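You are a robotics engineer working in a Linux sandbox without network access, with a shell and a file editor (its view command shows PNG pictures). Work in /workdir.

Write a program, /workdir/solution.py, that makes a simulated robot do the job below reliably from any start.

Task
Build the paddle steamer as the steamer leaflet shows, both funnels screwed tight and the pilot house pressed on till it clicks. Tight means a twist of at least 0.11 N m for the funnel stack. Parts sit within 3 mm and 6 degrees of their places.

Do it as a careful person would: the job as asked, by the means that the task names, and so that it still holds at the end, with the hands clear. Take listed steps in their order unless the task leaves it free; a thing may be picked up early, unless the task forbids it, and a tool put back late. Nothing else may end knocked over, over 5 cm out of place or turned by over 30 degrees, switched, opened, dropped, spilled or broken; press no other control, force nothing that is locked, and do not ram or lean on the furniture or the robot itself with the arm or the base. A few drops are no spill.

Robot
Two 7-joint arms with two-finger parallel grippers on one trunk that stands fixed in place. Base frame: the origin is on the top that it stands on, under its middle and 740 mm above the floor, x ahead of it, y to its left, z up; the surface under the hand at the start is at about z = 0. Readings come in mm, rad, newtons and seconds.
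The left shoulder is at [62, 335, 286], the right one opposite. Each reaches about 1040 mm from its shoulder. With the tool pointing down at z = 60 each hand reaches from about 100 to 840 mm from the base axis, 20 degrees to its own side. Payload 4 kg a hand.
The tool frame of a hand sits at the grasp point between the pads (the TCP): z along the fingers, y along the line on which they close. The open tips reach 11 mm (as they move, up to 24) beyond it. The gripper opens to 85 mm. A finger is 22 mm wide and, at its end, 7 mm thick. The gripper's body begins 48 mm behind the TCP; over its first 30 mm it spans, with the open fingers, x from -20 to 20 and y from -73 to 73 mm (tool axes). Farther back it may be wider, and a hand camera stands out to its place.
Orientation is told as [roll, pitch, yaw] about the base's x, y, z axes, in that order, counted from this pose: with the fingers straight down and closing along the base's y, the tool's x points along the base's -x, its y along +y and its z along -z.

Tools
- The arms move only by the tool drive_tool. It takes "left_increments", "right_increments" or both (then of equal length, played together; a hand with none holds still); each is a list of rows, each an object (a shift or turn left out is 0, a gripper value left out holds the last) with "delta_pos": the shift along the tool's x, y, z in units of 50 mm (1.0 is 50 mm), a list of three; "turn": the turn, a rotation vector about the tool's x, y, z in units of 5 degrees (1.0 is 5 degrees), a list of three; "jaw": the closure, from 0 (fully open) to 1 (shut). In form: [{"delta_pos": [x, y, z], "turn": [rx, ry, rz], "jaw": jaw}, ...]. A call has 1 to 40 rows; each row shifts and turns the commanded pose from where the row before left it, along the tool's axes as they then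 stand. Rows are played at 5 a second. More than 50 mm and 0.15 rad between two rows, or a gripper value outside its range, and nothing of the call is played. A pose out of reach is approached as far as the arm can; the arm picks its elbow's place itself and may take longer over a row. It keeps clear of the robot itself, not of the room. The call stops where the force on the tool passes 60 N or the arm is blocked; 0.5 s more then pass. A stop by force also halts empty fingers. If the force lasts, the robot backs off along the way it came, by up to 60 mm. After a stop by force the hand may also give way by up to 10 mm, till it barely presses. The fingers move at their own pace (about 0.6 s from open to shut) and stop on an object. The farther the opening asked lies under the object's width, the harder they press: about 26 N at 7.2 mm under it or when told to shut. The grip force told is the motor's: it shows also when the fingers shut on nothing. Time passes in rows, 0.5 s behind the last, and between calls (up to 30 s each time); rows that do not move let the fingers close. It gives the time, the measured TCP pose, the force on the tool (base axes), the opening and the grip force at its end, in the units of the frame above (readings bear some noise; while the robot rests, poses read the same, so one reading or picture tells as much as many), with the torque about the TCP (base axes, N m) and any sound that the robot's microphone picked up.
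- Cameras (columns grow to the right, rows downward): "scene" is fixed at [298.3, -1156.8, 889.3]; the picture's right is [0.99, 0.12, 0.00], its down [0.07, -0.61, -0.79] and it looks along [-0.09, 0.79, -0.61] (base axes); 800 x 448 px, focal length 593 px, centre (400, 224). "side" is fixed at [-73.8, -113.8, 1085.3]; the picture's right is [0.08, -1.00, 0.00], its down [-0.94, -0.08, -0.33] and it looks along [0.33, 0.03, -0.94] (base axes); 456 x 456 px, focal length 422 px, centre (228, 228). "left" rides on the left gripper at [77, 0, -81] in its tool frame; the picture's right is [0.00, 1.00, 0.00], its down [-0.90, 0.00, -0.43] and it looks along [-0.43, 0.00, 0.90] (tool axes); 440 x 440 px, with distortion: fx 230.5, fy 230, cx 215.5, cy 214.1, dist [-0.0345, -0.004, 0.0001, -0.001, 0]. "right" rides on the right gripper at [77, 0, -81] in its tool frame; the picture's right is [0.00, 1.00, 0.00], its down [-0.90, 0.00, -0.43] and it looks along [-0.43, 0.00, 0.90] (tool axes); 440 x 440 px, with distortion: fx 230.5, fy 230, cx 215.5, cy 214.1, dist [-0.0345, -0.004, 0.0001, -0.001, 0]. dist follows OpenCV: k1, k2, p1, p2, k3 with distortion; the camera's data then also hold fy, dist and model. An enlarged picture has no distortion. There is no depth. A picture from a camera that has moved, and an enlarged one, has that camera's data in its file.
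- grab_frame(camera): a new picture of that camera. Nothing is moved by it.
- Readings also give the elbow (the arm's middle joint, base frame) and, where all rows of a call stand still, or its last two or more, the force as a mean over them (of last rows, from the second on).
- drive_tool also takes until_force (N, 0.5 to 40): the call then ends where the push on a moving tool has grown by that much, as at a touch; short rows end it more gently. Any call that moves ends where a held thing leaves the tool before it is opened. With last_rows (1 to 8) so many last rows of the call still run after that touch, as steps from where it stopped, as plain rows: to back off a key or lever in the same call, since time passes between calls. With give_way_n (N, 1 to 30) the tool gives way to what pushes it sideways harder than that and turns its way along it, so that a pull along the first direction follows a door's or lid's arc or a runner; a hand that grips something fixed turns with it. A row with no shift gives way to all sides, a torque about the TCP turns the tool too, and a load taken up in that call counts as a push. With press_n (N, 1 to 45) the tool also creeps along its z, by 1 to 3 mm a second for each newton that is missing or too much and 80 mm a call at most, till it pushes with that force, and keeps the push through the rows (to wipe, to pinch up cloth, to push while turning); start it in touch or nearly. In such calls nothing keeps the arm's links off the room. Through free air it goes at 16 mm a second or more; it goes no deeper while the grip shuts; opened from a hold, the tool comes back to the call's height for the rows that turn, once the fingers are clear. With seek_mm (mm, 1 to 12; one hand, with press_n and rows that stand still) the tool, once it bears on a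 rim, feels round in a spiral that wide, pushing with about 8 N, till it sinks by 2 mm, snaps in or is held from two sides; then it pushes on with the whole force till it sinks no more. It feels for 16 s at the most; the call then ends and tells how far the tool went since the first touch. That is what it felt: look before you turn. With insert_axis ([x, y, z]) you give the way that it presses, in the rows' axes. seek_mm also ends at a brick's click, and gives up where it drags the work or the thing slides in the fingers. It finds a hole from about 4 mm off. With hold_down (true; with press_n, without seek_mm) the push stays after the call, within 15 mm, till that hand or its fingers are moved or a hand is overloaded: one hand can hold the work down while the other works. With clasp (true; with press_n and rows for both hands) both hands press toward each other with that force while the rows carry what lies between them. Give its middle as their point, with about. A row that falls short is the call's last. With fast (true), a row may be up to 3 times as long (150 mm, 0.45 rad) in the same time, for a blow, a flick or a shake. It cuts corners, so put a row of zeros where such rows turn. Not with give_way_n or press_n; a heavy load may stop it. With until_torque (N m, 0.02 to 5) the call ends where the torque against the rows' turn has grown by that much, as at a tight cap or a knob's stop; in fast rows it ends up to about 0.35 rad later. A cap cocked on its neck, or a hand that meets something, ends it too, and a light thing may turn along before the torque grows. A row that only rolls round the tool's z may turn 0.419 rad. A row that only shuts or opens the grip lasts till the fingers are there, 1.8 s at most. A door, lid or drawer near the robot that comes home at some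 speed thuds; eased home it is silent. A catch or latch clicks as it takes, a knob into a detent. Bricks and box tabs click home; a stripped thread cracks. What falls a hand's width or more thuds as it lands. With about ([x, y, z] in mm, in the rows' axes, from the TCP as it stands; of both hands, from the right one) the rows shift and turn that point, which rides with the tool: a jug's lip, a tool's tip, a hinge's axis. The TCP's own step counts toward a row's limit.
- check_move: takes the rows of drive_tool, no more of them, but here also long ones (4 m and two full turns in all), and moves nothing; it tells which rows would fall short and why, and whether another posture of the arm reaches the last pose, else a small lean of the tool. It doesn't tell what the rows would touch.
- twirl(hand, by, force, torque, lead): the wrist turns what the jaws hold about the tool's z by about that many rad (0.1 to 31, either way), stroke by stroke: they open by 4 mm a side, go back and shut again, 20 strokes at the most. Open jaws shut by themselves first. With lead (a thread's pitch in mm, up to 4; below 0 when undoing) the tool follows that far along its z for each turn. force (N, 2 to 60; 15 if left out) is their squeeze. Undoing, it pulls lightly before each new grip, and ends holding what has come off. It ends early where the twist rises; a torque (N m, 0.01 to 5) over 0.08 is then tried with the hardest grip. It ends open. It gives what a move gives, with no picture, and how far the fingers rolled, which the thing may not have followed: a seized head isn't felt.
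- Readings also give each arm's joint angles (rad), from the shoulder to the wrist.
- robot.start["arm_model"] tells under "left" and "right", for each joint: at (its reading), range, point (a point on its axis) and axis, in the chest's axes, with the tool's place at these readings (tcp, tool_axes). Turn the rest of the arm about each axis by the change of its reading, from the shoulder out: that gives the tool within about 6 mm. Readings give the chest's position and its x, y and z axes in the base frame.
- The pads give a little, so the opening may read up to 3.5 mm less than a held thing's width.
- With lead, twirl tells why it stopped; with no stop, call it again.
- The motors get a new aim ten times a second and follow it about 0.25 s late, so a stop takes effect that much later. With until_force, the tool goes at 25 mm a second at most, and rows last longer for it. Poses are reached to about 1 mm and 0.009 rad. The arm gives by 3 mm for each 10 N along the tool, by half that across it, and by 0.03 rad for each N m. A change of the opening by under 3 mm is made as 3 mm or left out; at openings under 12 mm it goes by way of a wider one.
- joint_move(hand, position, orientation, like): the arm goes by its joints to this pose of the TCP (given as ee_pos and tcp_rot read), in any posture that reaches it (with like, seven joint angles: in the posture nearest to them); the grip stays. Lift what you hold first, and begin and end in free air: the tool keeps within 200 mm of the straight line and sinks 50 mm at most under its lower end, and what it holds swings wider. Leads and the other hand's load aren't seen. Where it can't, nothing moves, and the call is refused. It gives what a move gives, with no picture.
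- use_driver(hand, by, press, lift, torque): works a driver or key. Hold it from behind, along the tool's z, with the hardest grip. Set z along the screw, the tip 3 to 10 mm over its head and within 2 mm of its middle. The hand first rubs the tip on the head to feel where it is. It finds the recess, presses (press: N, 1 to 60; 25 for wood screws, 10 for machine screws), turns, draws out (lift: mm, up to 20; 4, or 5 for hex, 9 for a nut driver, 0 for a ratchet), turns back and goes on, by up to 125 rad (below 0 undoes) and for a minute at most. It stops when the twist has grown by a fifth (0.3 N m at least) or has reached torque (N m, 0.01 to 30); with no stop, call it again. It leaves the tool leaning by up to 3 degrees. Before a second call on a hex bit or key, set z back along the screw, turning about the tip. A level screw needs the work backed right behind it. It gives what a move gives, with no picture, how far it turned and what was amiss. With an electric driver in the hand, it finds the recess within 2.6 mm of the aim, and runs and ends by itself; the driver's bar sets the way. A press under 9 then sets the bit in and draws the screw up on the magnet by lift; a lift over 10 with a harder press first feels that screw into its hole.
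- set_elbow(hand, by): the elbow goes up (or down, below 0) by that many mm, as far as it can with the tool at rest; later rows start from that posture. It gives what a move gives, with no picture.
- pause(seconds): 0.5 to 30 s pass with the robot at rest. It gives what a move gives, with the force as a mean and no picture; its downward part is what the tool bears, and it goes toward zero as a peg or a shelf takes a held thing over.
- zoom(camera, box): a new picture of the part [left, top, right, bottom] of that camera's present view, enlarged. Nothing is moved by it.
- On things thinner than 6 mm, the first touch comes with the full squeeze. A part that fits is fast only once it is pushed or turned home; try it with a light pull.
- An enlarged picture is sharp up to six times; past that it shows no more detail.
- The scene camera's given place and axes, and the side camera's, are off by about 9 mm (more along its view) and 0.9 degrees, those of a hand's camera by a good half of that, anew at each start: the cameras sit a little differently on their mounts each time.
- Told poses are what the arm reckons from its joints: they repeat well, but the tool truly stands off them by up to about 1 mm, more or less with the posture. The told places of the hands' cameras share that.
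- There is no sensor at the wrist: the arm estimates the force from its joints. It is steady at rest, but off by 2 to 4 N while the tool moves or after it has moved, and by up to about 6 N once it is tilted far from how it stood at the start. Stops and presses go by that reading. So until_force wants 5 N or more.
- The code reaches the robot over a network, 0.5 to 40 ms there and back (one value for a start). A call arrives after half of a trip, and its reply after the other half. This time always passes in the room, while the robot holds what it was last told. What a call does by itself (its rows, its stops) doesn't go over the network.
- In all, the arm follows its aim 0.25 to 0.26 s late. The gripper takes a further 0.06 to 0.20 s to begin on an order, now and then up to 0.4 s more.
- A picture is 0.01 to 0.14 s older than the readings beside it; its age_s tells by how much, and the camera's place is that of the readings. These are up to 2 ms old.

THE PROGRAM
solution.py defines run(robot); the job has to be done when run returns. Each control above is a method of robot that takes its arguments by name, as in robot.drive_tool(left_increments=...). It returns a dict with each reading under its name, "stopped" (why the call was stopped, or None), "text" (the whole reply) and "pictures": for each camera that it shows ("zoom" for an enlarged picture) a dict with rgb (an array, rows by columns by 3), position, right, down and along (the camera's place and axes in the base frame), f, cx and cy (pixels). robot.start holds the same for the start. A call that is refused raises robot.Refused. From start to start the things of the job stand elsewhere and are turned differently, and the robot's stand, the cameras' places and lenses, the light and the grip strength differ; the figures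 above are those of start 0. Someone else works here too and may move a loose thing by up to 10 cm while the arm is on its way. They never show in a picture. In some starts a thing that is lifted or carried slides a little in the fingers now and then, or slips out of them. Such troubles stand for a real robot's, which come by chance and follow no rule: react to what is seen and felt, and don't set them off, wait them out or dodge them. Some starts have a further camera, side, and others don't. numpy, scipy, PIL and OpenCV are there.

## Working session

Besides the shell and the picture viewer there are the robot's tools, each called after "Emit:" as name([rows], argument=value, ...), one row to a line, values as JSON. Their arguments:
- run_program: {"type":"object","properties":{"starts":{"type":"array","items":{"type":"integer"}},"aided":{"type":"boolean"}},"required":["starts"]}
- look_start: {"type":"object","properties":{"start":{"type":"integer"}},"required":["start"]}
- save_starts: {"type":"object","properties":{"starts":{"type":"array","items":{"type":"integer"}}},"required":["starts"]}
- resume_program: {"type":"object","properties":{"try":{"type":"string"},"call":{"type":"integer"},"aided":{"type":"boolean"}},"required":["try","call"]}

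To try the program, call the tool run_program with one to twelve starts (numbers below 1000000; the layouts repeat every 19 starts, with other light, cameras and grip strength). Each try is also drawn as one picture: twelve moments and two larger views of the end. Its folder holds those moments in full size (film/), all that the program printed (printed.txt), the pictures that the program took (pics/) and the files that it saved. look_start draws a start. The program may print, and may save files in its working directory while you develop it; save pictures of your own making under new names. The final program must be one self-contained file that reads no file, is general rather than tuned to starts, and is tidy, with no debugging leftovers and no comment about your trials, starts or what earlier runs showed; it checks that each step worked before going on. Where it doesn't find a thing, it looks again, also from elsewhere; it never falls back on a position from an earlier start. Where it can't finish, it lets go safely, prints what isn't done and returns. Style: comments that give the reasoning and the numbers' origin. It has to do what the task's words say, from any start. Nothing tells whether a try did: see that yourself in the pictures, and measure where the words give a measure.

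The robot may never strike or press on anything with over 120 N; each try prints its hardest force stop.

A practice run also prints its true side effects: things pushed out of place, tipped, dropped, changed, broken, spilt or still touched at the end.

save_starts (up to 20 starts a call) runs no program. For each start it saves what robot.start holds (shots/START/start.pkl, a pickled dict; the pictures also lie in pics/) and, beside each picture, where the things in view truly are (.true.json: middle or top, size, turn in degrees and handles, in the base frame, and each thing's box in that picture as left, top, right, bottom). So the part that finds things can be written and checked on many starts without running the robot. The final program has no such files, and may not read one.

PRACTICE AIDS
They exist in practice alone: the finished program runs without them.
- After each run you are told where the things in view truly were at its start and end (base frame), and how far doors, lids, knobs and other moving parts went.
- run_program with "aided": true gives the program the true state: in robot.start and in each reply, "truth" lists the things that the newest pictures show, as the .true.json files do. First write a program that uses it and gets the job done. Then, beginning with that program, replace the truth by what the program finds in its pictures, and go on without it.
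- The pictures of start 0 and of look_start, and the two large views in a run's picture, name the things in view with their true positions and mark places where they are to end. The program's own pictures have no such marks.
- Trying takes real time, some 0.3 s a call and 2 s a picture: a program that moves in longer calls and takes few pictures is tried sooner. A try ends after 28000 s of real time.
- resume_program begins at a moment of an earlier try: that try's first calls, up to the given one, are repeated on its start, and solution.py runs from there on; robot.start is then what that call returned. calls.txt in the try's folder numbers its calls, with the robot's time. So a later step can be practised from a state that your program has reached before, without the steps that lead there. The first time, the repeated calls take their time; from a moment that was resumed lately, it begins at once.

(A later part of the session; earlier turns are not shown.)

```bash
cd /workdir && cat src/i_build.py
```

```text
# ----------------------------------------------------------------------------------------------
# Handling: taking a part, and putting it down on the table or on its seat.
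# ----------------------------------------------------------------------------------------------

TOUCH = 8.0  # N; the force reading is off by up to 4 N in motion


class Handler(Scout):

    def over(self, arm, tools, width, costs=0.0, but=None):
        """Goes high over the best of these tool poses, in a posture that serves for the stroke down to it."""
        if not len(tools):
            raise NoWay("the part is held the wrong way for that")
        q, more = stroke_costs(arm, tools, np.full(len(tools), width), self.solids(arm, but), self.top)
        return self.go(arm, risen(tools, arm.balls, self.top), costs + more + slant_cost(tools), q)

    def lower(self, arm, *tools, gap=None):
        """Down through what should be free air."""
        if self.drive(arm, *tools, step=5, gap=gap, until_force=1.5 * TOUCH):
            raise Trouble(f"the {arm.name} hand met something on its way down")

    def confirm(self, thing, views, fresh, sure=True):
        """Brings a thing's pose up to date with fresh views, which join the earlier ones unless it has been
        moved since. If it can't be made out any more, it is lost, or (not sure) taken to be in the dark."""
        kind, others = self.guise(thing)
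        shape, others = kind.shape, solids_of(others)
        if paint_seen(shape, thing.pose, fresh, others)[0].sum() < 0.03 * shape.areas.sum():
            return  # it is hidden
        if views:
            self.track(thing, views + fresh, 4)
            if fit(shape, thing.pose, fresh, 0.9, others, belief(thing.pose, 0.2, 0.002))[1] > 0.45:
                return views.extend(fresh)
        if sure:
            if not self.track(thing, fresh, 6, kind.alike[:1 if thing is self.hull else None]):
                thing.lost = True
                raise Trouble(f"the {thing.kind.name} is not where it was")
            views[:] = fresh

    def reach(self, thing, plan):
        """Brings the open jaws round a thing. It is looked at from high up, from just over it and from
        between the jaws, as it may be moved at any time."""
        arm, planned, views = plan.arm, thing.pose, []
        self.over(arm, planned[None] @ plan.tool, plan.width, but=thing)
        for stage in range(3):
            self.confirm(thing, views, self.snap(arm, thing.corners, 8 if stage else 20), stage < 2)
            thing.pose = nearest(thing.kind, thing.pose, planned)
            tool, change = thing.pose @ plan.tool, difference(thing.pose, planned)
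            gap, cost = opening(tool[None], plan.width, self.solids(arm, thing))
            if norm(change[:3]) > 20 or norm(change[3:]) > 0.2 or cost[0] == np.inf:
                raise Trouble(f"the {thing.kind.name} lies otherwise than was thought")
            if stage == 0:
                self.lower(arm, risen(tool, hand_balls(gap[0]), thing.corners[:, 2].max() + 12 - HEADROOM), gap=gap[0])
            elif norm(difference(tool, arm.aim)[:3]) > 1.5:
                self.lower(arm, pose([*tool[:2, 3], arm.aim[2, 3]], tool[:3, :3]), tool, gap=gap[0])

    def pick_up(self, thing, plan):
        arm = plan.arm
        self.reach(thing, plan)
        gap = arm.gap
        self.jaws(arm, 0)
        if not -5 < arm.gap - plan.width < 2:  # the pads give by up to 3.5 mm
            self.jaws(arm, gap)
            raise Trouble(f"the jaws did not close well on the {thing.kind.name}")
        arm.held, arm.grip, arm.width = thing, inverse(arm.tool) @ thing.pose, plan.width
        self.check_grip(arm)
        self.drive(arm, shifted(arm.aim, 15 * Z), step=5)
        self.rise(arm)

    def check_grip(self, arm):
        """Measures how the part sits in the hand. Across the pads it goes with the fingers. One view can't tell
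        its distance well, so along the pads the old grip stands unless the part has plainly slid or swung."""
        kind, T, axes = arm.held.kind, arm.tool @ arm.grip, arm.tool[:3, :3]
        views = self.snap(arm, apply(T, kind.shape.corners), 10, held_hides=False)
        pads = arm.tool @ pose((tip_reach(arm.width) - 8) * Z)

        def best(T, moves, span, shift, turn):
            starts = pads @ pose(moves[:, :3], rot(Y, moves[:, 3])) @ inverse(pads) @ T
            known = [shift, 2, shift], [0.02, turn, 0.02], axes
            return max((fit(kind.shape, start, views, span, Solids(), belief(start, *known)) for start in starts),
                       key=lambda found: found[1])

        T, share = best(T, np.outer([0, -1.5, 1.5], [0, 1, 0, 0]), 1.5, 0.6, 0.02)
        for slides, turns, good in ((range(-9, 10, 3), [0], 0.92), ((-12, -6, 0, 6, 12), (-0.4, -0.2, 0.2, 0.4), 0.6)):
            if share < good:
                moves = np.array([(0.7 * way, 0, 0.7 * way, turn) for way in slides for turn in turns])
                found, new = best(T, moves, 3.5, 4, 0.1)
                if new > share + 0.1:
                    T, share = found, new
        arm.grip = inverse(arm.tool) @ T

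    def let_go(self, arm):
        gap = opening(arm.tool[None], arm.width, self.solids(arm))[0][0]
        thing, arm.held = arm.held, None
        self.put(thing, arm.tool @ arm.grip)
        self.jaws(arm, gap)

    def feel_down(self, arm, tool, entry):
        """Down to 2 mm under a tool pose, or till a touch; gives the height left. A stop comes 0.25 s late,
        so the rows are 1 mm long where a touch is to be expected: round the entry, and at the end."""
        heights = [arm.aim[2, 3] - tool[2, 3]]
        while heights[-1] > -2:
            heights.append(heights[-1] - (4 if 7 < heights[-1] < entry - 5 else 1))
        self.drive(arm, *shifted(tool, np.outer(heights, Z)), step=5, until_force=TOUCH)
        return arm.tool[2, 3] - tool[2, 3]

    def push(self, arm, force, rows, **options):
        """Presses straight down through the rows."""
        self.rows(arm, rows, press_n=force, insert_axis=(-arm.tool[2, :3]).tolist(), **options)
        arm.aim = arm.tool

    def set_down(self, arm, planned=None):
        """Stands the held part where that was planned, else on a free spot and as upright as the grip allows."""
        thing = arm.held
        choices = (free_places(thing, rank, self.standing(), self.room, self.arms) for rank in range(len(thing.kind.rests)))
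        for goals, costs in itertools.chain([] if planned is None else [(planned[None], np.zeros(1))], choices):
            tools = goals @ inverse(arm.grip)
            keep = (tilt(tools) < 68) & (np.abs(tools[:, 2, 1]) < 0.55)
            with contextlib.suppress(NoWay):
                goal = goals[keep][self.over(arm, tools[keep], arm.width, costs[keep])]
                break
        else:
            raise Trouble(f"there is no free place for the {thing.kind.name}")
        for height in (20, 4):
            self.check_grip(arm)
            tool = goal @ inverse(arm.grip)
            self.lower(arm, shifted(tool, height * Z))
        if self.feel_down(arm, shifted(tool, -3 * Z), 0) > 7:
            raise Trouble(f"the spot for the {thing.kind.name} was not free")
        self.let_go(arm)

    def side_look(self, arm, base):
        """The held part hides its seat from right above, so the hand first goes aside for a look."""
        high, posture = arm.aim, arm.joints
        tools = shifted(high, np.concatenate([ANY_TURN[::3, 0] * way for way in (60, 110)]))
        points = base.corners[::3]
        screen, seen = hand_screen(arm.gap) + arm.held.kind.shape.solids.at(arm.grip), []
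        for tool in tools:
            p = apply(inverse(tool @ CAMERA_MOUNT), points)
            eye = (tool @ CAMERA_MOUNT)[:3, 3]
            seen.append((~screen.at(tool).hide(eye, points) & (np.abs(p[:, :2]).max(1) < 0.85 * p[:, 2])).mean())
        views = []
        with contextlib.suppress(NoWay):
            self.go(arm, tools, norm(difference(tools, high)[:, :3]) / 100 - 5 * np.array(seen))
            self.confirm(base, views, self.snap(arm, base.corners, 12))
            self.travel(arm, arm.follow(posture, high))
        return views

    def fit_on(self, arm, seat):
        """Lines the held part up over its seat and lowers it there."""
        thing, kind = arm.held, arm.held.kind
        seats = seat @ kind.seatings
        tools = self.hull.pose @ seats @ inverse(arm.grip)
        keep = (tilt(tools) < 55) & (np.abs(tools[:, 2, 1]) < 0.55)
        # The wrist is wound back for a funnel, whose thread has to take before the fingers first open.
        rolls = np.nan_to_num(arm.solve(tools[keep], np.zeros(keep.sum()))[:, 6]) * arm.roll_sign
        seat = seats[keep][self.over(arm, tools[keep], arm.width, np.abs(rolls + 1.5) * (kind is FUNNEL))]
        views = self.side_look(arm, self.hull)
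        for height in (kind.entry + 6, kind.entry + 3):
            self.check_grip(arm)
            self.confirm(self.hull, views, self.snap(arm, self.hull.corners, 8))
            goal = self.hull.pose @ seat
            if kind is HOUSE:  # its peg is on the roof, which has some play on the posts
                roof = next(part for part in self.things if part.kind is ROOF)
                self.track(roof, views + self.snap(arm, roof.corners, 8), 3)
                goal = roof.pose @ inverse(roof.seat) @ seat
            tool = goal @ inverse(arm.grip)
            self.lower(arm, shifted(tool, height * Z))
        enough = kind.entry - 2 if kind in (FUNNEL, HOUSE) else 2
        left = self.feel_down(arm, tool, kind.entry)
        if left > enough:
            self.push(arm, 10, [{}] * 3, seek_mm=5)
            left = self.feel_down(arm, pose([*arm.aim[:2, 3], tool[2, 3]], tool[:3, :3]), kind.entry)
        self.check_grip(arm)
        if (arm.tool @ arm.grip)[2, 3] - goal[2, 3] > enough + 0.5:
            raise Trouble(f"the {kind.name} stuck over its seat")
        # Across the pads the fingers give; otherwise a funnel has to be on the axis that the wrist turns about.
        if kind is FUNNEL and (abs(apply(arm.grip, 45 * Z[None])[0, 0]) > 2.5 or tilt(arm.grip) > 4.5):
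            raise NoWay("the funnel is held off the wrist's axis")


# ----------------------------------------------------------------------------------------------
# Building.
# ----------------------------------------------------------------------------------------------

TIGHT = 0.11  # N m, from the task
SNUG = 0.05  # N m; the steamer's own weight holds it against about 0.12 before it turns on the table


class Builder(Handler):

    def choose(self, thing, goals, costs, most_tilt):
        """The better arm's plan. Changing arms takes time, so the parked one has to be clearly better."""
        plans = [best_plan(arm, thing, goals, costs + (np.abs(arm.joints - PARKED).max() < 0.2),
                           self.solids(arm, thing), self.top, most_tilt, self.rng) for arm in self.arms]
        return min(filter(None, plans), key=lambda plan: plan.cost, default=None)

    def onward(self, thing, seat):
        """A plan that takes an upright part to its seat, or stands another one more nearly upright."""
        kind = thing.kind
        rank = rest_of(kind, thing.pose)[0]
        if rank == 0:
            goals = self.hull.pose @ seat @ kind.seatings
            plan = self.choose(thing, goals, np.zeros(len(goals)), (47, 1 if kind is FUNNEL else 47))
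            return plan and plan._replace(goal=None)
        plans = (self.choose(thing, *free_places(thing, lower, self.standing(), self.room, self.arms), (62, 62))
                 for lower in range(rank))
        return next(filter(None, plans), None)

    def plan(self, thing, seat):
        """Onward if that can be done; else the part is first moved as it lies, to where it can be done."""
        thing.pose = start = tidied(thing.kind, thing.pose)
        plan = self.onward(thing, seat)
        if plan:
            return plan
        goals, costs = free_places(thing, rest_of(thing.kind, start)[0], self.standing(), self.room, self.arms)
        for _ in range(12):
            plan = self.choose(thing, goals, costs, (62, 62))
            if not plan:
                break
            thing.pose = tidied(thing.kind, plan.goal)
            helps, thing.pose = self.onward(thing, seat), start
            if helps:
                return plan
            change = difference(goals, plan.goal)
            costs = costs + np.where(norm(change[:, 3:]) < 0.8, np.where(norm(change[:, :3]) < 60, np.inf, 1), 0)
        thing.lost = True  # perhaps it was not seen rightly
        raise Trouble(f"there is no room to take hold of the {thing.kind.name}")

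    def offset(self, thing, seat):
        """How far a part is off its seat: sideways and upwards in mm, and in degrees. The wheel is free to spin."""
        change = difference(nearest(thing.kind, inverse(self.hull.pose) @ thing.pose, seat), seat)
        return norm(change[:2]), change[2], np.degrees(norm(change[3:] * [1, thing.kind is not WHEEL, 1]))

    def in_place(self, thing, seat, height=2.5):
        """Within the task's 3 mm and 6 degrees, less a little for the error of the fit."""
        aside, up, turn = self.offset(thing, seat)
        return not thing.lost and aside < 2.5 and turn < 5 and -3 < up < height

    def wrench(self, arm):
        """One short stroke with the hardest grip, till the pads slip; gives the twist that the funnel then bears.
        The hand pushes meanwhile, so that the table holds the steamer. The torque reading drifts as the arm
        moves, so the twist is taken from its fall when the fingers open."""
        back = min(arm.high[6] - 0.7 - arm.joints[6] * arm.roll_sign, 0)
        start, gap = arm.aim @ pose(axes=rot(Z, back)), arm.gap
        self.drive(arm, start)
        self.jaws(arm, 0)
        self.push(arm, 7, [{}] * 4 + [{"turn": [0, 0, 0.8]}] * 5 + [{}] * 3)
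        loaded = arm.moment[2]
        self.rows(arm, [{"jaw": closure(gap)}] + [{}] * 4)
        twist = loaded - arm.moment[2]
        self.drive(arm, start)
        return twist

    def tighten(self, arm, funnel):
        """Runs the funnel between the jaws down its thread (three turns), and then wrenches it tight.
        The twist is read to about 0.03 N m, so two strokes have to show that much more than is asked."""
        arm.held, twists = None, [0, 0]
        for _ in range(4):
            reply = self.call(arm, "twirl", hand=arm.name, by=31.0, force=15, torque=SNUG, lead=THREAD_PITCH)
            arm.aim = arm.tool
            for _ in range(4 if reply["stopped"] else 0):
                twists.append(self.wrench(arm))
                funnel.fast = sorted(twists)[-2] > TIGHT + 0.03
                if funnel.fast:
                    return
                if twists[-1] < SNUG:
                    break
        funnel.fast = sorted(twists)[-2] > TIGHT

    def press(self, house):
        """Presses on the house's roof with the shut finger tips, harder and harder till it clicks.
        In the grip it would slide at about 17 N."""
        tools = pose(apply(house.pose, 30 * Z[None])[0] + tip_reach(0) * Z, ANY_TURN @ TOOL_DOWN)
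        for arm in sorted(self.arms, key=lambda arm: norm(arm.tool[:3, 3] - house.middle)):
            with contextlib.suppress(NoWay):
                tool = tools[self.over(arm, tools, 0, but=house)]
                break
        else:
            raise Trouble("neither hand gets over the pilot house")
        self.confirm(self.hull, [], self.snap(arm, self.hull.corners, 8))
        self.inspect(house, self.snap(arm, house.corners, 8))
        if house.lost or norm(house.middle[:2] - tool[:2, 3]) > 4:
            raise Trouble("the pilot house is not where it was")
        self.lower(arm, shifted(tool, 8 * Z), gap=0)
        self.feel_down(arm, tool, 0)
        for force in (15, 25, 35, 45):
            self.push(arm, force, [{}] * 6)
            if self.clicked:
                break
        else:  # the reading may be 4 N too high, and press_n goes no higher; the arm gives by 3 mm for 10 N
            self.drive(arm, shifted(arm.aim, -16 * Z), step=1)
        house.fast = self.clicked
        self.drive(arm, shifted(arm.aim, 40 * Z), gap=40)
        return arm

    def inspect(self, thing, views):
        """Fits a part that should be on its seat. The wheel may have spun."""
        kind, others = thing.kind, solids_of(self.standing(thing))
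        starts = thing.pose @ kind.alike[:None if kind is WHEEL else 1]
        merit, T = better(*(sighting(kind, *fit(kind.shape, start, views, span, others, belief(start, 1.5, 0.04)), views, others)
                            for start in starts for span in (3, 1.5)))
        thing.pose, thing.lost = T if merit else thing.pose, not merit

    def look_over(self, arm, thing):
        """Looks at a part that has just been let go, from where the hand is and from higher up."""
        views = self.snap(arm, thing.corners, 8)
        self.rise(arm)
        views += self.snap(arm, thing.corners, 8) + self.snap(arm, self.hull.corners, 8)
        try:
            self.confirm(self.hull, [], views)
        except Trouble:
            self.regain(self.hull)
            views = self.two_views(thing.middle, 230, 20 + thing.kind.shape.radius)
        self.inspect(thing, views)

    def advance(self, thing, seat, give_up_grip):
        """Takes one part a stage further towards being built in."""
        kind, arm = thing.kind, next((arm for arm in self.arms if arm.held is thing), None)
        guided = not arm and self.in_place(thing, seat, kind.entry)
        if arm and give_up_grip:
            return self.set_down(arm)
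        if thing.fast:  # it must not be pulled at; it can only have been seen wrongly
            thing.lost = True
            return None
        if kind is HOUSE and guided:
            return self.look_over(self.press(thing), thing)
        if not arm:
            plan = self.plan(thing, seat)
            arm, self.clicked = plan.arm, False
            if kind is FUNNEL and guided and plan.goal is None:
                self.reach(thing, plan)
            else:
                self.pick_up(thing, plan)
            if plan.goal is not None:
                return self.set_down(arm, plan.goal)
        if arm.held:
            self.fit_on(arm, seat)
        if kind is FUNNEL:
            thing.pose = self.hull.pose @ seat
            self.tighten(arm, thing)
        else:
            thing.fast = kind is HOUSE and self.clicked
            self.let_go(arm)
        return self.look_over(arm, thing)

    def build_in(self, kind, seat):
        """One step of the leaflet. Whatever goes wrong, it goes on from where the part then is."""
        thing = min((thing for thing in self.things if thing.kind is kind and thing.seat is None), key=lambda t: t.lost)
        misses = 0
        for _ in range(14):
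            try:
                for lost in (self.hull, thing):
                    if lost.lost:
                        self.regain(lost)
                held = any(arm.held for arm in self.arms)
                if not held and self.in_place(thing, seat) and thing.fast == (kind in (FUNNEL, HOUSE)):
                    thing.seat = seat
                    return self.put(self.hull, self.hull.pose)
                misses *= held
                self.advance(thing, seat, misses > 2)
            except NoWay:
                misses = 3
            except Trouble:
                misses += 1
        raise Trouble(f"the {kind.name} could not be built in")

    def review(self):
        """The barrels, the wheel and the flagstaff only lie in their seats: any that has been jogged out
        by the later steps is put back."""
        for kinds in ((WHEEL,), (BARREL, FLAGSTAFF)):
            parts = [thing for thing in self.things if thing.kind in kinds]
            middle = np.mean([part.middle for part in parts], 0)
            views = self.two_views(middle, 230, 60)
            self.confirm(self.hull, [], views)
            for part in parts:
                self.inspect(part, views)
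                if not self.in_place(part, part.seat):
                    seat, part.seat = part.seat, None
                    self.build_in(part.kind, seat)

    def clear_away(self):
        """Puts down what a hand still holds, and takes both hands out of the way."""
        for arm in self.arms:
            for _ in range(3):
                with contextlib.suppress(Trouble):
                    if arm.held:
                        self.set_down(arm)
                    self.park(arm)


def run(robot):
    builder = Builder(robot)
    try:
        builder.survey()
        for kind, seat in STEPS:
            builder.build_in(kind, pose(seat))
        builder.review()
    except Trouble as trouble:
        done = [thing.kind for thing in builder.things if thing.seat is not None]
        left = collections.Counter(kind for kind, _ in STEPS) - collections.Counter(done)
        print(f"Stopped: {trouble}. Not built in: {', '.join(kind.name for kind in left.elements()) or 'nothing'}.")
    builder.clear_away()
```

Emit:
run_program(starts=[0,2,4,5,9,11])

```text
start 0: the program ran to its end; ended at 690 s after 433 calls; force stops 0; side effects: none; picture: runs/018_start0/film.png
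truly, at the start (base frame, mm): steamer hull middle [313.0, -46.0, 54.0], turned -171.0 degrees; saloon block middle [179.0, 346.0, 24.0], turned -79.0 degrees; promenade deck middle [300.0, 271.0, 21.0], turned -93.0 degrees; berth block middle [211.0, -451.0, 22.0], turned -110.0 degrees; steamer roof middle [313.0, -361.0, 26.0], turned -95.0 degrees; paddle wheel middle [419.0, 279.0, 33.0], turned 34.0 degrees; toy barrel middle [330.0, 400.0, 24.0], turned -171.0 degrees; toy barrel middle [201.0, 228.0, 24.0], turned -26.0 degrees; toy flagstaff middle [328.0, -252.0, 44.0], turned -172.0 degrees; funnel stack middle [274.0, -229.0, 20.0], turned 165.0 degrees; funnel stack middle [436.0, -267.0, 21.0], turned 160.0 degrees; pilot house middle [346.0, -515.0, 14.0], turned -161.0 degrees; tower leaflet middle [604.0, -275.0, 133.0], turned -90.0 degrees; steamer leaflet middle [604.0, 185.0, 133.0], turned -90.0 degrees; fittings board middle [319.0, -357.0, 9.0], turned -95.0 degrees; long notched log middle [477.0, -751.0, 145.0], turned -90.0 degrees
truly, at the end (base frame, mm): steamer hull middle [308.0, -51.0, 54.0], turned -174.0 degrees; saloon block middle [315.0, -50.0, 39.0], turned -174.0 degrees; promenade deck middle [313.0, -50.0, 58.0], turned -174.0 degrees; berth block middle [172.0, -552.0, 13.0], turned -7.0 degrees; steamer roof middle [313.0, -361.0, 26.0], turned -95.0 degrees; paddle wheel middle [443.0, -37.0, 30.0], turned 6.0 degrees; toy barrel middle [200.0, -45.0, 33.0], turned 144.0 degrees; toy barrel middle [204.0, -77.0, 33.0], turned 3.0 degrees; toy flagstaff middle [328.0, -252.0, 44.0], turned -172.0 degrees; funnel stack middle [274.0, -229.0, 20.0], turned 165.0 degrees; funnel stack middle [436.0, -267.0, 21.0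], turned 160.0 degrees; pilot house middle [346.0, -515.0, 14.0], turned -161.0 degrees
truly, parts that move: mitre lock knob turns from 0 (shut) to 120 (open) degrees: -0 at the start, -0 to -0 on the way, -0 at the end; mitre gauge head turns from 0 (shut) to 60 (open) degrees: -0 at the start, -0 to -0 on the way, -0 at the end
Stopped: the berth block could not be built in. Not built in: berth block, roof, funnel, funnel, flagstaff, pilot house.

start 2: the program ran to its end; ended at 666 s after 459 calls; force stops 0; side effects: none; picture: runs/018_start2/film.png
truly, at the start (base frame, mm): steamer hull middle [266.0, 126.0, 54.0], turned 30.0 degrees; saloon block middle [180.0, 443.0, 24.0], turned -36.0 degrees; promenade deck middle [315.0, 426.0, 21.0], turned -90.0 degrees; berth block middle [191.0, -100.0, 22.0], turned 131.0 degrees; steamer roof middle [223.0, -223.0, 23.0], turned -5.0 degrees; paddle wheel middle [424.0, 550.0, 33.0], turned 46.0 degrees; toy barrel middle [385.0, 437.0, 24.0], turned -95.0 degrees; toy barrel middle [294.0, 541.0, 24.0], turned 129.0 degrees; toy flagstaff middle [279.0, -67.0, 44.0], turned 41.0 degrees; funnel stack middle [422.0, -151.0, 21.0], turned 161.0 degrees; funnel stack middle [330.0, -305.0, 21.0], turned 134.0 degrees; pilot house middle [362.0, -189.0, 24.0], turned -71.0 degrees; steamer leaflet middle [584.0, 386.0, 133.0], turned -90.0 degrees; tower leaflet middle [604.0, -75.0, 133.0], turned -90.0 degrees; deck board middle [320.0, 429.0, 9.0], turned -90.0 degrees; fittings board middle [299.0, -184.0, 9.0], turned -90.0 degrees
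truly, at the end (base frame, mm): steamer hull middle [268.0, 127.0, 54.0], turned 30.0 degrees; saloon block middle [262.0, 124.0, 39.0], turned 30.0 degrees; promenade deck middle [264.0, 125.0, 58.0], turned 30.0 degrees; berth block middle [261.0, 123.0, 75.0], turned 30.0 degrees; steamer roof middle [265.0, 126.0, 97.0], turned 30.0 degrees; paddle wheel middle [150.0, 61.0, 30.0], turned 29.0 degrees; toy barrel middle [352.0, 193.0, 33.0], turned -155.0 degrees; toy barrel middle [368.0, 166.0, 33.0], turned 121.0 degrees; toy flagstaff middle [279.0, -67.0, 44.0], turned 41.0 degrees; funnel stack middle [422.0, -151.0, 21.0], turned 161.0 degrees; funnel stack middle [319.0, -360.0, 27.0], turned 47.0 degrees; pilot house middle [362.0, -189.0, 24.0], turned -71.0 degrees
Stopped: the funnel could not be built in. Not built in: funnel, funnel, flagstaff, pilot house.

start 4: the program ran to its end; ended at 1026 s after 600 calls; force stops 0; side effects: none; picture: runs/018_start4/film.png
truly, at the start (base frame, mm): steamer hull middle [308.0, 94.0, 54.0], turned 29.0 degrees; saloon block middle [178.0, 441.0, 24.0], turned 6.0 degrees; promenade deck middle [296.0, 468.0, 21.0], turned -86.0 degrees; berth block middle [265.0, -173.0, 22.0], turned 93.0 degrees; steamer roof middle [450.0, -273.0, 22.0], turned 98.0 degrees; paddle wheel middle [390.0, 556.0, 33.0], turned -86.0 degrees; toy barrel middle [269.0, 350.0, 24.0], turned -5.0 degrees; toy barrel middle [177.0, 354.0, 24.0], turned -72.0 degrees; toy flagstaff middle [332.0, -353.0, 35.0], turned -5.0 degrees; funnel stack middle [105.0, -91.0, 12.0], turned -175.0 degrees; funnel stack middle [253.0, -299.0, 21.0], turned 165.0 degrees; pilot house middle [415.0, -87.0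, 24.0], turned -37.0 degrees; steamer leaflet middle [596.0, 329.0, 133.0], turned -91.0 degrees; tower leaflet middle [604.0, -125.0, 133.0], turned -90.0 degrees; fittings board middle [336.0, -194.0, 9.0], turned -92.0 degrees; deck board middle [301.0, 470.0, 9.0], turned -86.0 degrees
truly, at the end (base frame, mm): steamer hull middle [316.0, 88.0, 54.0], turned -17.0 degrees; saloon block middle [309.0, 90.0, 39.0], turned -17.0 degrees; promenade deck middle [312.0, 89.0, 58.0], turned -17.0 degrees; berth block middle [308.0, 90.0, 75.0], turned -17.0 degrees; steamer roof middle [313.0, 89.0, 96.0], turned -17.0 degrees; paddle wheel middle [187.0, 127.0, 30.0], turned 163.0 degrees; toy barrel middle [413.0, 42.0, 33.0], turned -124.0 degrees; toy barrel middle [422.0, 73.0, 33.0], turned -57.0 degrees; toy flagstaff middle [446.0, 49.0, 59.0], turned -20.0 degrees; funnel stack middle [314.0, 89.0, 122.0], turned -56.0 degrees; funnel stack middle [264.0, 104.0, 122.0], turned 20.0 degrees; pilot house middle [358.0, 75.0, 111.0], turned -17.0 degrees
 span in (3, 1.5)))
                        ^^^^^^^^^^^^^^^^^^^^^^^^^^^^^^^^^^^^^^^^^^
  File "solution.py", line 1929, in <genexpr>
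    merit, T = better(*(sighting(kind, *fit(kind.shape, start, views, span, others, belief(start, 1.5, 0.04)), views, others)
                                        ~~~^^^^^^^^^^^^^^^^^^^^^^^^^^^^^^^^^^^^^^^^^^^^^^^^^^^^^^^^^^^^^^^^^^
  File "solution.py", line 2062, in fit
    out = _fit(shape, T, views, span, others, prior, ground, calibrate)
  File "solution.py", line 668, in fit
    arm = views[-1].arm
          ~~~~~^^^^
IndexError: list index out of range

start 5: the program ran to its end; ended at 1208 s after 724 calls; force stops 0; side effects: none; picture: runs/018_start5/film.png
truly, at the start (base frame, mm): steamer hull middle [274.0, 35.0, 54.0], turned -158.0 degrees; saloon block middle [183.0, 325.0, 24.0], turned 72.0 degrees; promenade deck middle [316.0, 372.0, 21.0], turned -94.0 degrees; berth block middle [205.0, -252.0, 22.0], turned 150.0 degrees; steamer roof middle [312.0, -259.0, 26.0], turned -92.0 degrees; paddle wheel middle [422.0, 478.0, 33.0], turned -136.0 degrees; toy barrel middle [331.0, 247.0, 24.0], turned -85.0 degrees; toy barrel middle [491.0, 192.0, 11.0], turned -88.0 degrees; toy flagstaff middle [187.0, -158.0, 44.0], turned -139.0 degrees; funnel stack middle [458.0, -155.0, 20.0], turned 98.0 degrees; funnel stack middle [216.0, -350.0, 21.0], turned 119.0 degrees; pilot house middle [331.0, -95.0, 14.0], turned -171.0 degrees; tower leaflet middle [604.0, -175.0, 133.0], turned -90.0 degrees; fittings board middle [317.0, -255.0, 9.0], turned -92.0 degrees; steamer leaflet middle [604.0, 285.0, 133.0], turned -90.0 degrees; deck board middle [321.0, 374.0, 9.0], turned -94.0 degrees
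truly, at the end (base frame, mm): steamer hull middle [272.0, 38.0, 54.0], turned -166.0 degrees; saloon block middle [279.0, 40.0, 39.0], turned -166.0 degrees; promenade deck middle [276.0, 39.0, 58.0], turned -166.0 degrees; berth block middle [279.0, 40.0, 75.0], turned -166.0 degrees; steamer roof middle [275.0, 39.0, 96.0], turned -166.0 degrees; paddle wheel middle [402.0, 71.0, 30.0], turned -166.0 degrees; toy barrel middle [165.0, 27.0, 33.0], turned -157.0 degrees; toy barrel middle [173.0, -4.0, 33.0], turned -122.0 degrees; toy flagstaff middle [140.0, 5.0, 59.0], turned -166.0 degrees; funnel stack middle [274.0, 38.0, 122.0], turned -3.0 degrees; funnel stack middle [324.0, 51.0, 122.0], turned 0.0 degrees; pilot house middle [229.0, 27.0, 111.0], turned -78.0 degrees; fittings board middle [317.0, -255.0, 9.0], turned -92.0 degrees; deck board middle [321.0, 374.0, 9.0], turned -94.0 degrees; tower leaflet middle [604.0, -175.0, 133.0], turned -90.0 degrees
 span in (3, 1.5)))
                        ^^^^^^^^^^^^^^^^^^^^^^^^^^^^^^^^^^^^^^^^^^
  File "solution.py", line 1929, in <genexpr>
    merit, T = better(*(sighting(kind, *fit(kind.shape, start, views, span, others, belief(start, 1.5, 0.04)), views, others)
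                                        ~~~^^^^^^^^^^^^^^^^^^^^^^^^^^^^^^^^^^^^^^^^^^^^^^^^^^^^^^^^^^^^^^^^^^
  File "solution.py", line 2062, in fit
    out = _fit(shape, T, views, span, others, prior, ground, calibrate)
  File "solution.py", line 668, in fit
    arm = views[-1].arm
          ~~~~~^^^^
IndexError: list index out of range

start 9: the program ran to its end; ended at 774 s after 488 calls; force stops 0; side effects: none; picture: runs/018_start9/film.png
truly, at the start (base frame, mm): steamer hull middle [324.0, 147.0, 54.0], turned -148.0 degrees; saloon block middle [177.0, 514.0, 24.0], turned 17.0 degrees; promenade deck middle [313.0, 466.0, 21.0], turned -82.0 degrees; berth block middle [186.0, -127.0, 22.0], turned 2.0 degrees; steamer roof middle [308.0, -125.0, 26.0], turned 104.0 degrees; paddle wheel middle [397.0, 540.0, 33.0], turned 143.0 degrees; toy barrel middle [200.0, 422.0, 24.0], turned -40.0 degrees; toy barrel middle [371.0, 357.0, 24.0], turned 48.0 degrees; toy flagstaff middle [254.0, 6.0, 5.0], turned 168.0 degrees; funnel stack middle [267.0, -352.0, 12.0], turned 49.0 degrees; funnel stack middle [385.0, -156.0, 21.0], turned 179.0 degrees; pilot house middle [410.0, -331.0, 14.0], turned -8.0 degrees; steamer leaflet middle [604.0, 385.0, 133.0], turned -90.0 degrees; deck board middle [317.0, 469.0, 9.0], turned -82.0 degrees; tower leaflet middle [604.0, -75.0, 133.0], turned -90.0 degrees; fittings board middle [325.0, -165.0, 9.0], turned -90.0 degrees
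truly, at the end (base frame, mm): steamer hull middle [321.0, 161.0, 54.0], turned -160.0 degrees; saloon block middle [328.0, 163.0, 39.0], turned -160.0 degrees; promenade deck middle [326.0, 162.0, 58.0], turned -161.0 degrees; berth block middle [329.0, 163.0, 75.0], turned -161.0 degrees; steamer roof middle [324.0, 162.0, 96.0], turned -160.0 degrees; paddle wheel middle [449.0, 206.0, 30.0], turned -160.0 degrees; toy barrel middle [227.0, 110.0, 33.0], turned -74.0 degrees; toy barrel middle [216.0, 140.0, 33.0], turned -25.0 degrees; toy flagstaff middle [254.0, 6.0, 5.0], turned 168.0 degrees; funnel stack middle [372.0, 179.0, 122.0], turned 96.0 degrees; funnel stack middle [385.0, -156.0, 21.0], turned 179.0 degrees; pilot house middle [410.0, -331.0, 14.0], turned -8.0 degrees
truly, parts that move: mitre gauge head turns from 0 (shut) to 60 (open) degrees: -0 at the start, -0 to -0 on the way, -0 at the end
Stopped: the funnel could not be built in. Not built in: funnel, funnel, flagstaff, pilot house.

start 11: the program ran to its end; ended at 1067 s after 635 calls; force stops 0; side effects: none; picture: runs/018_start11/film.png
truly, at the start (base frame, mm): steamer hull middle [244.0, -80.0, 54.0], turned -23.0 degrees; saloon block middle [221.0, 138.0, 24.0], turned -68.0 degrees; promenade deck middle [329.0, 239.0, 21.0], turned -85.0 degrees; berth block middle [180.0, -355.0, 22.0], turned 78.0 degrees; steamer roof middle [295.0, -326.0, 26.0], turned 95.0 degrees; paddle wheel middle [293.0, 444.0, 24.0], turned -74.0 degrees; toy barrel middle [434.0, 215.0, 24.0], turned 88.0 degrees; toy barrel middle [455.0, 271.0, 24.0], turned -74.0 degrees; toy flagstaff middle [225.0, -243.0, 44.0], turned 59.0 degrees; funnel stack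 middle [421.0, -382.0, 18.0], turned -53.0 degrees; funnel stack middle [254.0, -452.0, 21.0], turned -155.0 degrees; pilot house middle [384.0, -477.0, 24.0], turned 18.0 degrees; tower leaflet middle [604.0, -275.0, 133.0], turned -90.0 degrees; long notched log middle [477.0, -751.0, 145.0], turned -90.0 degrees; long notched log middle [442.0, -750.0, 145.0], turned -90.0 degrees; long notched log middle [407.0, -750.0, 145.0], turned -91.0 degrees
truly, at the end (base frame, mm): steamer hull middle [244.0, -91.0, 54.0], turned -41.0 degrees; saloon block middle [238.0, -86.0, 39.0], turned -41.0 degrees; promenade deck middle [241.0, -88.0, 58.0], turned -41.0 degrees; berth block middle [238.0, -86.0, 75.0], turned -40.0 degrees; steamer roof middle [242.0, -89.0, 96.0], turned -41.0 degrees; paddle wheel middle [142.0, -3.0, 30.0], turned -41.0 degrees; toy barrel middle [335.0, -147.0, 33.0], turned 22.0 degrees; toy barrel middle [315.0, -172.0, 33.0], turned -179.0 degrees; toy flagstaff middle [347.0, -179.0, 59.0], turned -38.0 degrees; funnel stack middle [203.0, -56.0, 122.0], turned -31.0 degrees; funnel stack middle [243.0, -90.0, 122.0], turned -14.0 degrees; pilot house middle [278.0, -120.0, 111.0], turned 52.0 degrees; fittings board middle [275.0, -362.0, 9.0], turned -98.0 degrees; tower leaflet middle [604.0, -275.0, 133.0], turned -90.0 degrees; deck board middle [333.0, 242.0, 9.0], turned -85.0 degrees
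 span in (3, 1.5)))
                        ^^^^^^^^^^^^^^^^^^^^^^^^^^^^^^^^^^^^^^^^^^
  File "solution.py", line 1929, in <genexpr>
    merit, T = better(*(sighting(kind, *fit(kind.shape, start, views, span, others, belief(start, 1.5, 0.04)), views, others)
                                        ~~~^^^^^^^^^^^^^^^^^^^^^^^^^^^^^^^^^^^^^^^^^^^^^^^^^^^^^^^^^^^^^^^^^^
  File "solution.py", line 2062, in fit
    out = _fit(shape, T, views, span, others, prior, ground, calibrate)
  File "solution.py", line 668, in fit
    arm = views[-1].arm
          ~~~~~^^^^
IndexError: list index out of range
```

```bash
cd /workdir && cat dev/tr.sh dev/lg.sh dev/appendix.py; bash dev/tr.sh 018 | cut -c1-1500
```

```text
#!/bin/bash
# troubles and steps, one line a run
for r in "$@"; do for d in runs/$r*; do echo -n "${d#runs/}: "; grep -E '!!|# build_in|seek_mm|Traceback' $d/log.txt | sed -E 's/^ *([0-9]+) +[0-9.]+ +# build_in (...).*/\2/; s/^ *([0-9]+) +[0-9.]+ +> .*seek_mm.*/[\1 seek]/; s/^ *([0-9]+) +[0-9.]+ +!! ([a-z_]+) (Trouble|NoWay) (the )?(.*)/[\1 \2: \5]/' | tr '\n' ' ' | cut -c1-${W:-1500}; echo; done; done
#!/bin/bash
# lg.sh run from to [width]: log lines by call number, without inner fits and joint moves
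grep -v '~' runs/$1/log.txt | awk -v a=$2 -v b=$3 '$1>=a && $1<=b' | grep -v '> joint.* | *$' | sed -E 's/ M\[[^]]*\]//; s/ +/ /g; s/\[ /[/g; s/ \]/]/g; s/ \| *$//; s/ cpu0//; s/zyz\[0. 0. 0.\]//; s/\{.until_force.: ([0-9]+).0\}/u\1/; s/STOP stopped in row ([0-9]+): the force on the tool changed by as much as was asked[^|]*/TOUCH\1/' | cut -c1-${4:-200}


# ---- development only: logging ----
import pickle, time, traceback
np.set_printoptions(precision=2, suppress=True, linewidth=200)
_LOG, _VIEWS, _EVENTS, _S = open('log.txt', 'w', buffering=1), [], [], dict(t=0, n=0, depth=0, truth=[], quiet=0)
_KINDS = dict(HULL=HULL, TRAY=TRAY, WHEEL=WHEEL, BARREL=BARREL, FUNNEL=FUNNEL, HOUSE=HOUSE, FLAGSTAFF=FLAGSTAFF, SALOON=SALOON, DECK=DECK, BERTH=BERTH, ROOF=ROOF)
def _name(x): return next((k for k, v in _KINDS.items() if v is x or v.shape is x), 'HULL')
def _say(*a): print(f"{_S['n']:4d} {_S['t']:6.1f} " + ' ' * _S['depth'] + ' '.join(map(str, a)), file=_LOG)
def _sol(s): return s and (s.poses.astype('f4'), s.halves.astype('f4'), s.round)
def _p(T): return f"{T[:3,3].round(1)} zyz{Rotation.from_matrix(T[:3,:3]@rot(Y,1e-6)).as_euler('ZYZ',degrees=True).round(1)}"
def _d(A, B): return (difference(A, B) * [1, 1, 1, 57.3, 57.3, 57.3]).round(2)
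def _show(x):
    if isinstance(x, Thing): return f"{_name(x.kind)}@{x.middle.round()}"
    if isinstance(x, Kind): return _name(x)
    if isinstance(x, Arm): return x.name
    if isinstance(x, Plan): return f"plan {x.arm.name} cost {x.cost:.1f} w{x.width} tip{(x.tool@[0,0,tip_reach(x.width),1])[:3].round(1)} tilt{tilt(x.tool):.0f} {'direct' if x.goal is None else _p(x.goal)}"
    if isinstance(x, np.ndarray): return _p(x) if x.shape == (4, 4) else str(x.round(3)) if x.size < 8 else '..'
    if isinstance(x, (list, Solids, dict)): return '..'
    if isinstance(x, tuple): return ' '.join(map(_show, x))
    return f"{x:.2f}" if isinstance(x, float) else str(x)
_View = View
class View(_View):
    def __init__(self, arm, picture, screen):
        _View.__init__(self, arm, picture, screen)
        self.index = len(_VIEWS)
        _VIEWS.append(dict(arm=arm.name, tool=arm.tool, picture={k: v for k, v in picture.items() if k != 'rgb'}, screen=_sol(screen), n=_S['n']))
_fit, _support, _find = fit, sighting, find
def fit(shape, T, views, span, others, prior=None, ground=None, calibrate=False):
    cal = {v.arm.name: (v.arm.camera_error, v.arm.balance) for v in views}
    out = _fit(shape, T, views, span, others, prior, ground, calibrate)
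    _S['fit'] = f"e{len(_EVENTS)} fit {_name(shape)} v{views[0].index}-{views[-1].index} span{span:.0f} moved{_d(out[0], T)} share {out[1]:.2f}"
    _EVENTS.append(dict(kind=_name(shape), T=T, views=[v.index for v in views], span=span, others=_sol(others), prior=prior, ground=_sol(ground), calibrate=calibrate, out=out, cal=cal))
    if calibrate: _say(_S['fit'], views[-1].arm.camera_error * [1, 1, 1, 57.3, 57.3, 57.3])
    return out
def sighting(kind, T, share, views, others):
    out = _support(kind, T, share, views, others)
    seen, matched = paint_seen(kind.shape, T, views, others)
    _say('~' * _S['quiet'] + _S['fit'], f"merit {out.merit:.2f}", ' '.join(f"{i}:{b/a:.2f}" for i, (a, b) in enumerate(zip(seen, matched)) if a > .04 * seen.sum()))
    return out
def find(kind, views, known, room, rng):
    _S['quiet'] += 1
    merit, T = out = _find(kind, views, known, room, rng)
    _S['quiet'] -= 1
    _EVENTS.append(dict(find=_name(kind), views=[v.index for v in views], known=[(_name(t.kind), t.pose) for t in known], room=_sol(room), out=T, cal={v.arm.name: (v.arm.camera_error, v.arm.balance) for v in views}))
    _say(f"e{len(_EVENTS)-1} find", _name(kind), None if T is None else f"{Thing(kind, T).middle.round(1)} {_p(T)} merit={merit:.2f}")
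    return out
_call = Robot.call
class _Spy:
    def __init__(s, robot): s.r, s.start, s.Refused = robot, robot.start, robot.Refused
    def __getattr__(s, k):
        def f(**a):
            try: _S['reply'] = getattr(s.r, k)(**a); return _S['reply']
            except s.Refused as e: _S['why'] = f"{e} {({k: np.round(v, 2) for k, v in a.items() if k in ('position', 'orientation', 'like')})}"; raise
        return f
def call(self, arm, control, **arguments):
    _S['n'] += 1; _S['reply'] = None; aim = arm.aim; t0 = _S['t']
    try: return _call(self, arm, control, **arguments)
    finally:
        reply = _S['reply']
        if reply is None: _say('REFUSED', control, _S.get('why'), arm.joints)
        else:
            _S['t'] = reply.get('t', _S['t'])
            if control != 'zoom':
                extra = {k: (np.round(v, 2) if isinstance(v, list) else v) for k, v in arguments.items() if k not in ('hand', 'position', 'orientation', 'like') and 'incr' not in k}
                odd = [l for l in reply['text'].split('\n') if not l.startswith(('left_', 'right_', 't:', 'chest')) and 'joints allow a turn' not in l]
                _say('>', control[:5], arm.name[0], len(arguments.get(arm.name + '_increments', [])), extra or '', arm.tool[:3, 3], f"tilt{tilt(arm.tool):.0f} gap{arm.gap:.1f}/{reply.get(arm.name + '_finger_force', 0):.0f} F{arm.force} M{arm.moment}",
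                     f"err{_d(arm.tool, aim)[:3]}" if control == 'drive_tool' else '', ('STOP ' + reply['stopped'][:200]) if reply['stopped'] else '', '|', ' / '.join(odd).replace(reply['stopped'] or '@@', '')[:600])
                _S.setdefault('keys', set()).update(reply)
Robot.call = call
_STATES = []
def _state(b): _STATES.append(dict(room=_sol(b.room), things=[(_name(t.kind), t.pose, t.seat, t.lost) for t in b.things], arms=[dict(joints=a.joints, tool=a.tool, aim=a.aim, gap=a.gap, grip=a.grip, width=a.width, held=a.held and b.things.index(a.held)) for a in b.arms]))
def _wrap(cls, name):
    f = getattr(cls, name)
    def g(self, *a, **k):
        _say('#', name, *map(_show, a)); _S['depth'] += 1; t0 = time.process_time()
        try: out = f(self, *a, **k)
        except Exception as e:
            if not hasattr(e, 'said'): _say('!!', name, type(e).__name__, e, f's{len(_STATES)}'); e.said = 1; _state(self)
            raise
        finally: _S['depth'] -= 1
        if out is not None: _say('=', name, _show(out), f"cpu{time.process_time()-t0:.0f}")
        return out
    setattr(cls, name, g)
for _n in ('calibrate', 'regain'): _wrap(Scout, _n)
for _c in (Handler, Builder):
    for _n in [n for n in vars(_c) if not n.startswith('_') and n not in ('lower', 'over', 'confirm', 'push', 'in_place', 'choose', 'onward', 'inspect', 'advance', 'check_grip') and callable(vars(_c)[n])]: _wrap(_c, _n)
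_check = Handler.check_grip
def check_grip(self, arm):
    g, n = arm.grip, len(_EVENTS); _S['quiet'] += 1
    try: _check(self, arm)
    finally: _S['quiet'] -= 1
    _say(f"e{n}+{len(_EVENTS)-n-1} grip", _name(arm.held.kind), 'change', _d(arm.grip, g), f"share {_EVENTS[n]['out'][1]:.2f} best {max(e['out'][1] for e in _EVENTS[n:]):.2f}")
Handler.check_grip = check_grip
_run = run
def run(robot):
    try: _run(_Spy(robot))
    except Exception:
        _say(traceback.format_exc()); print(traceback.format_exc()[-600:])
    finally:
        _say('keys', [k for k in _S.get('keys', ()) if not k.startswith(('left', 'right'))], 'cpu', time.process_time())
        pickle.dump(dict(views=_VIEWS, events=_EVENTS, states=_STATES), open('events.pkl', 'wb'))
018_start0: BAR [62 reach: barrel is not where it was s0] BAR WHE [143 pick_up: paddle wheel slipped out of the fingers s1] SAL DEC BER [303 pick_up: berth block slipped out of the fingers s2] [312 reach: berth block lies otherwise than was thought s3] [344 seek] [347 fit_on: berth block stuck over its seat s4] [357 fit_on: hull is not where it was s5] [376 fit_on: hull is not where it was s6] [389 set_down: right hand met something on its way down s7] [394 set_down: berth block slipped out of the fingers s8] [403 reach: right hand met something on its way down s9] [407 reach: right hand met something on its way down s10] [413 reach: right hand met something on its way down s11] [417 reach: right hand met something on its way down s12] [421 reach: right hand met something on its way down s13] [425 reach: right hand met something on its way down s14] [429 reach: right hand met something on its way down s15] [429 build_in: berth block could not be built in s16] 

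018_start11: BAR BAR WHE SAL DEC BER ROO FUN FUN FLA HOU  635 1067.2  !! review IndexError list index out of range s0  635 1067.2 Traceback (most recent call last): 

018_start2: BAR [63 reach: barrel is not where it was s0] BAR WHE SAL DEC BER ROO FUN [367 reach: right hand met something on its way down s1] [371 reach: funnel is not where it was s2] [381 reach: funnel is not where it was s3] [391 reach: funnel is not where it was s4] [401 reach: funnel is not where it was s5] [411 reach: funnel is not where it was s6] [421 reach: funnel is not where it was s7] [431 reach: funnel lies otherwise than was thought s8] [434 reach: funnel lies otherwise than was thought s9] [437 reach: funnel is not where it was s10] [447 reach: funnel lies otherwise than was thought s11] [450 reach: funnel lies otherwise than was thought s12] [456 reach: right hand met something on its way down s13] [456 build_in: funnel could not be built in s14] 

018_start4: BAR [86 seek] BAR WHE SAL DEC BER ROO FUN FUN FLA HOU  600 1025.7  !! review IndexError list index out of range s0  600 1025.7 Traceback (most recent call last): 

018_start5: BAR [85 reach: barrel is not where it was s0] BAR WHE SAL DEC BER ROO FUN FUN FLA HOU [589 pick_up: pilot house slipped out of the fingers s1] [643 fit_on: pilot house stuck over its seat s2]  724 1208.0  !! review IndexError list index out of range s3  724 1208.0 Traceback (most recent call last): 

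018_start9: BAR BAR WHE SAL DEC BER ROO FUN [324 reach: right hand met something on its way down s0] [330 reach: right hand met something on its way down s1] [337 reach: right hand met something on its way down s2] [344 reach: right hand met something on its way down s3] [351 reach: right hand met something on its way down s4] [358 reach: right hand met something on its way down s5] [365 reach: right hand met something on its way down s6] [372 reach: right hand met something on its way down s7] [379 reach: right hand met something on its way down s8] [384 reach: right hand met something on its way down s9] [390 reach: right hand met something on its way down s10] [486 build_in: funnel could not be built in s11] 
```

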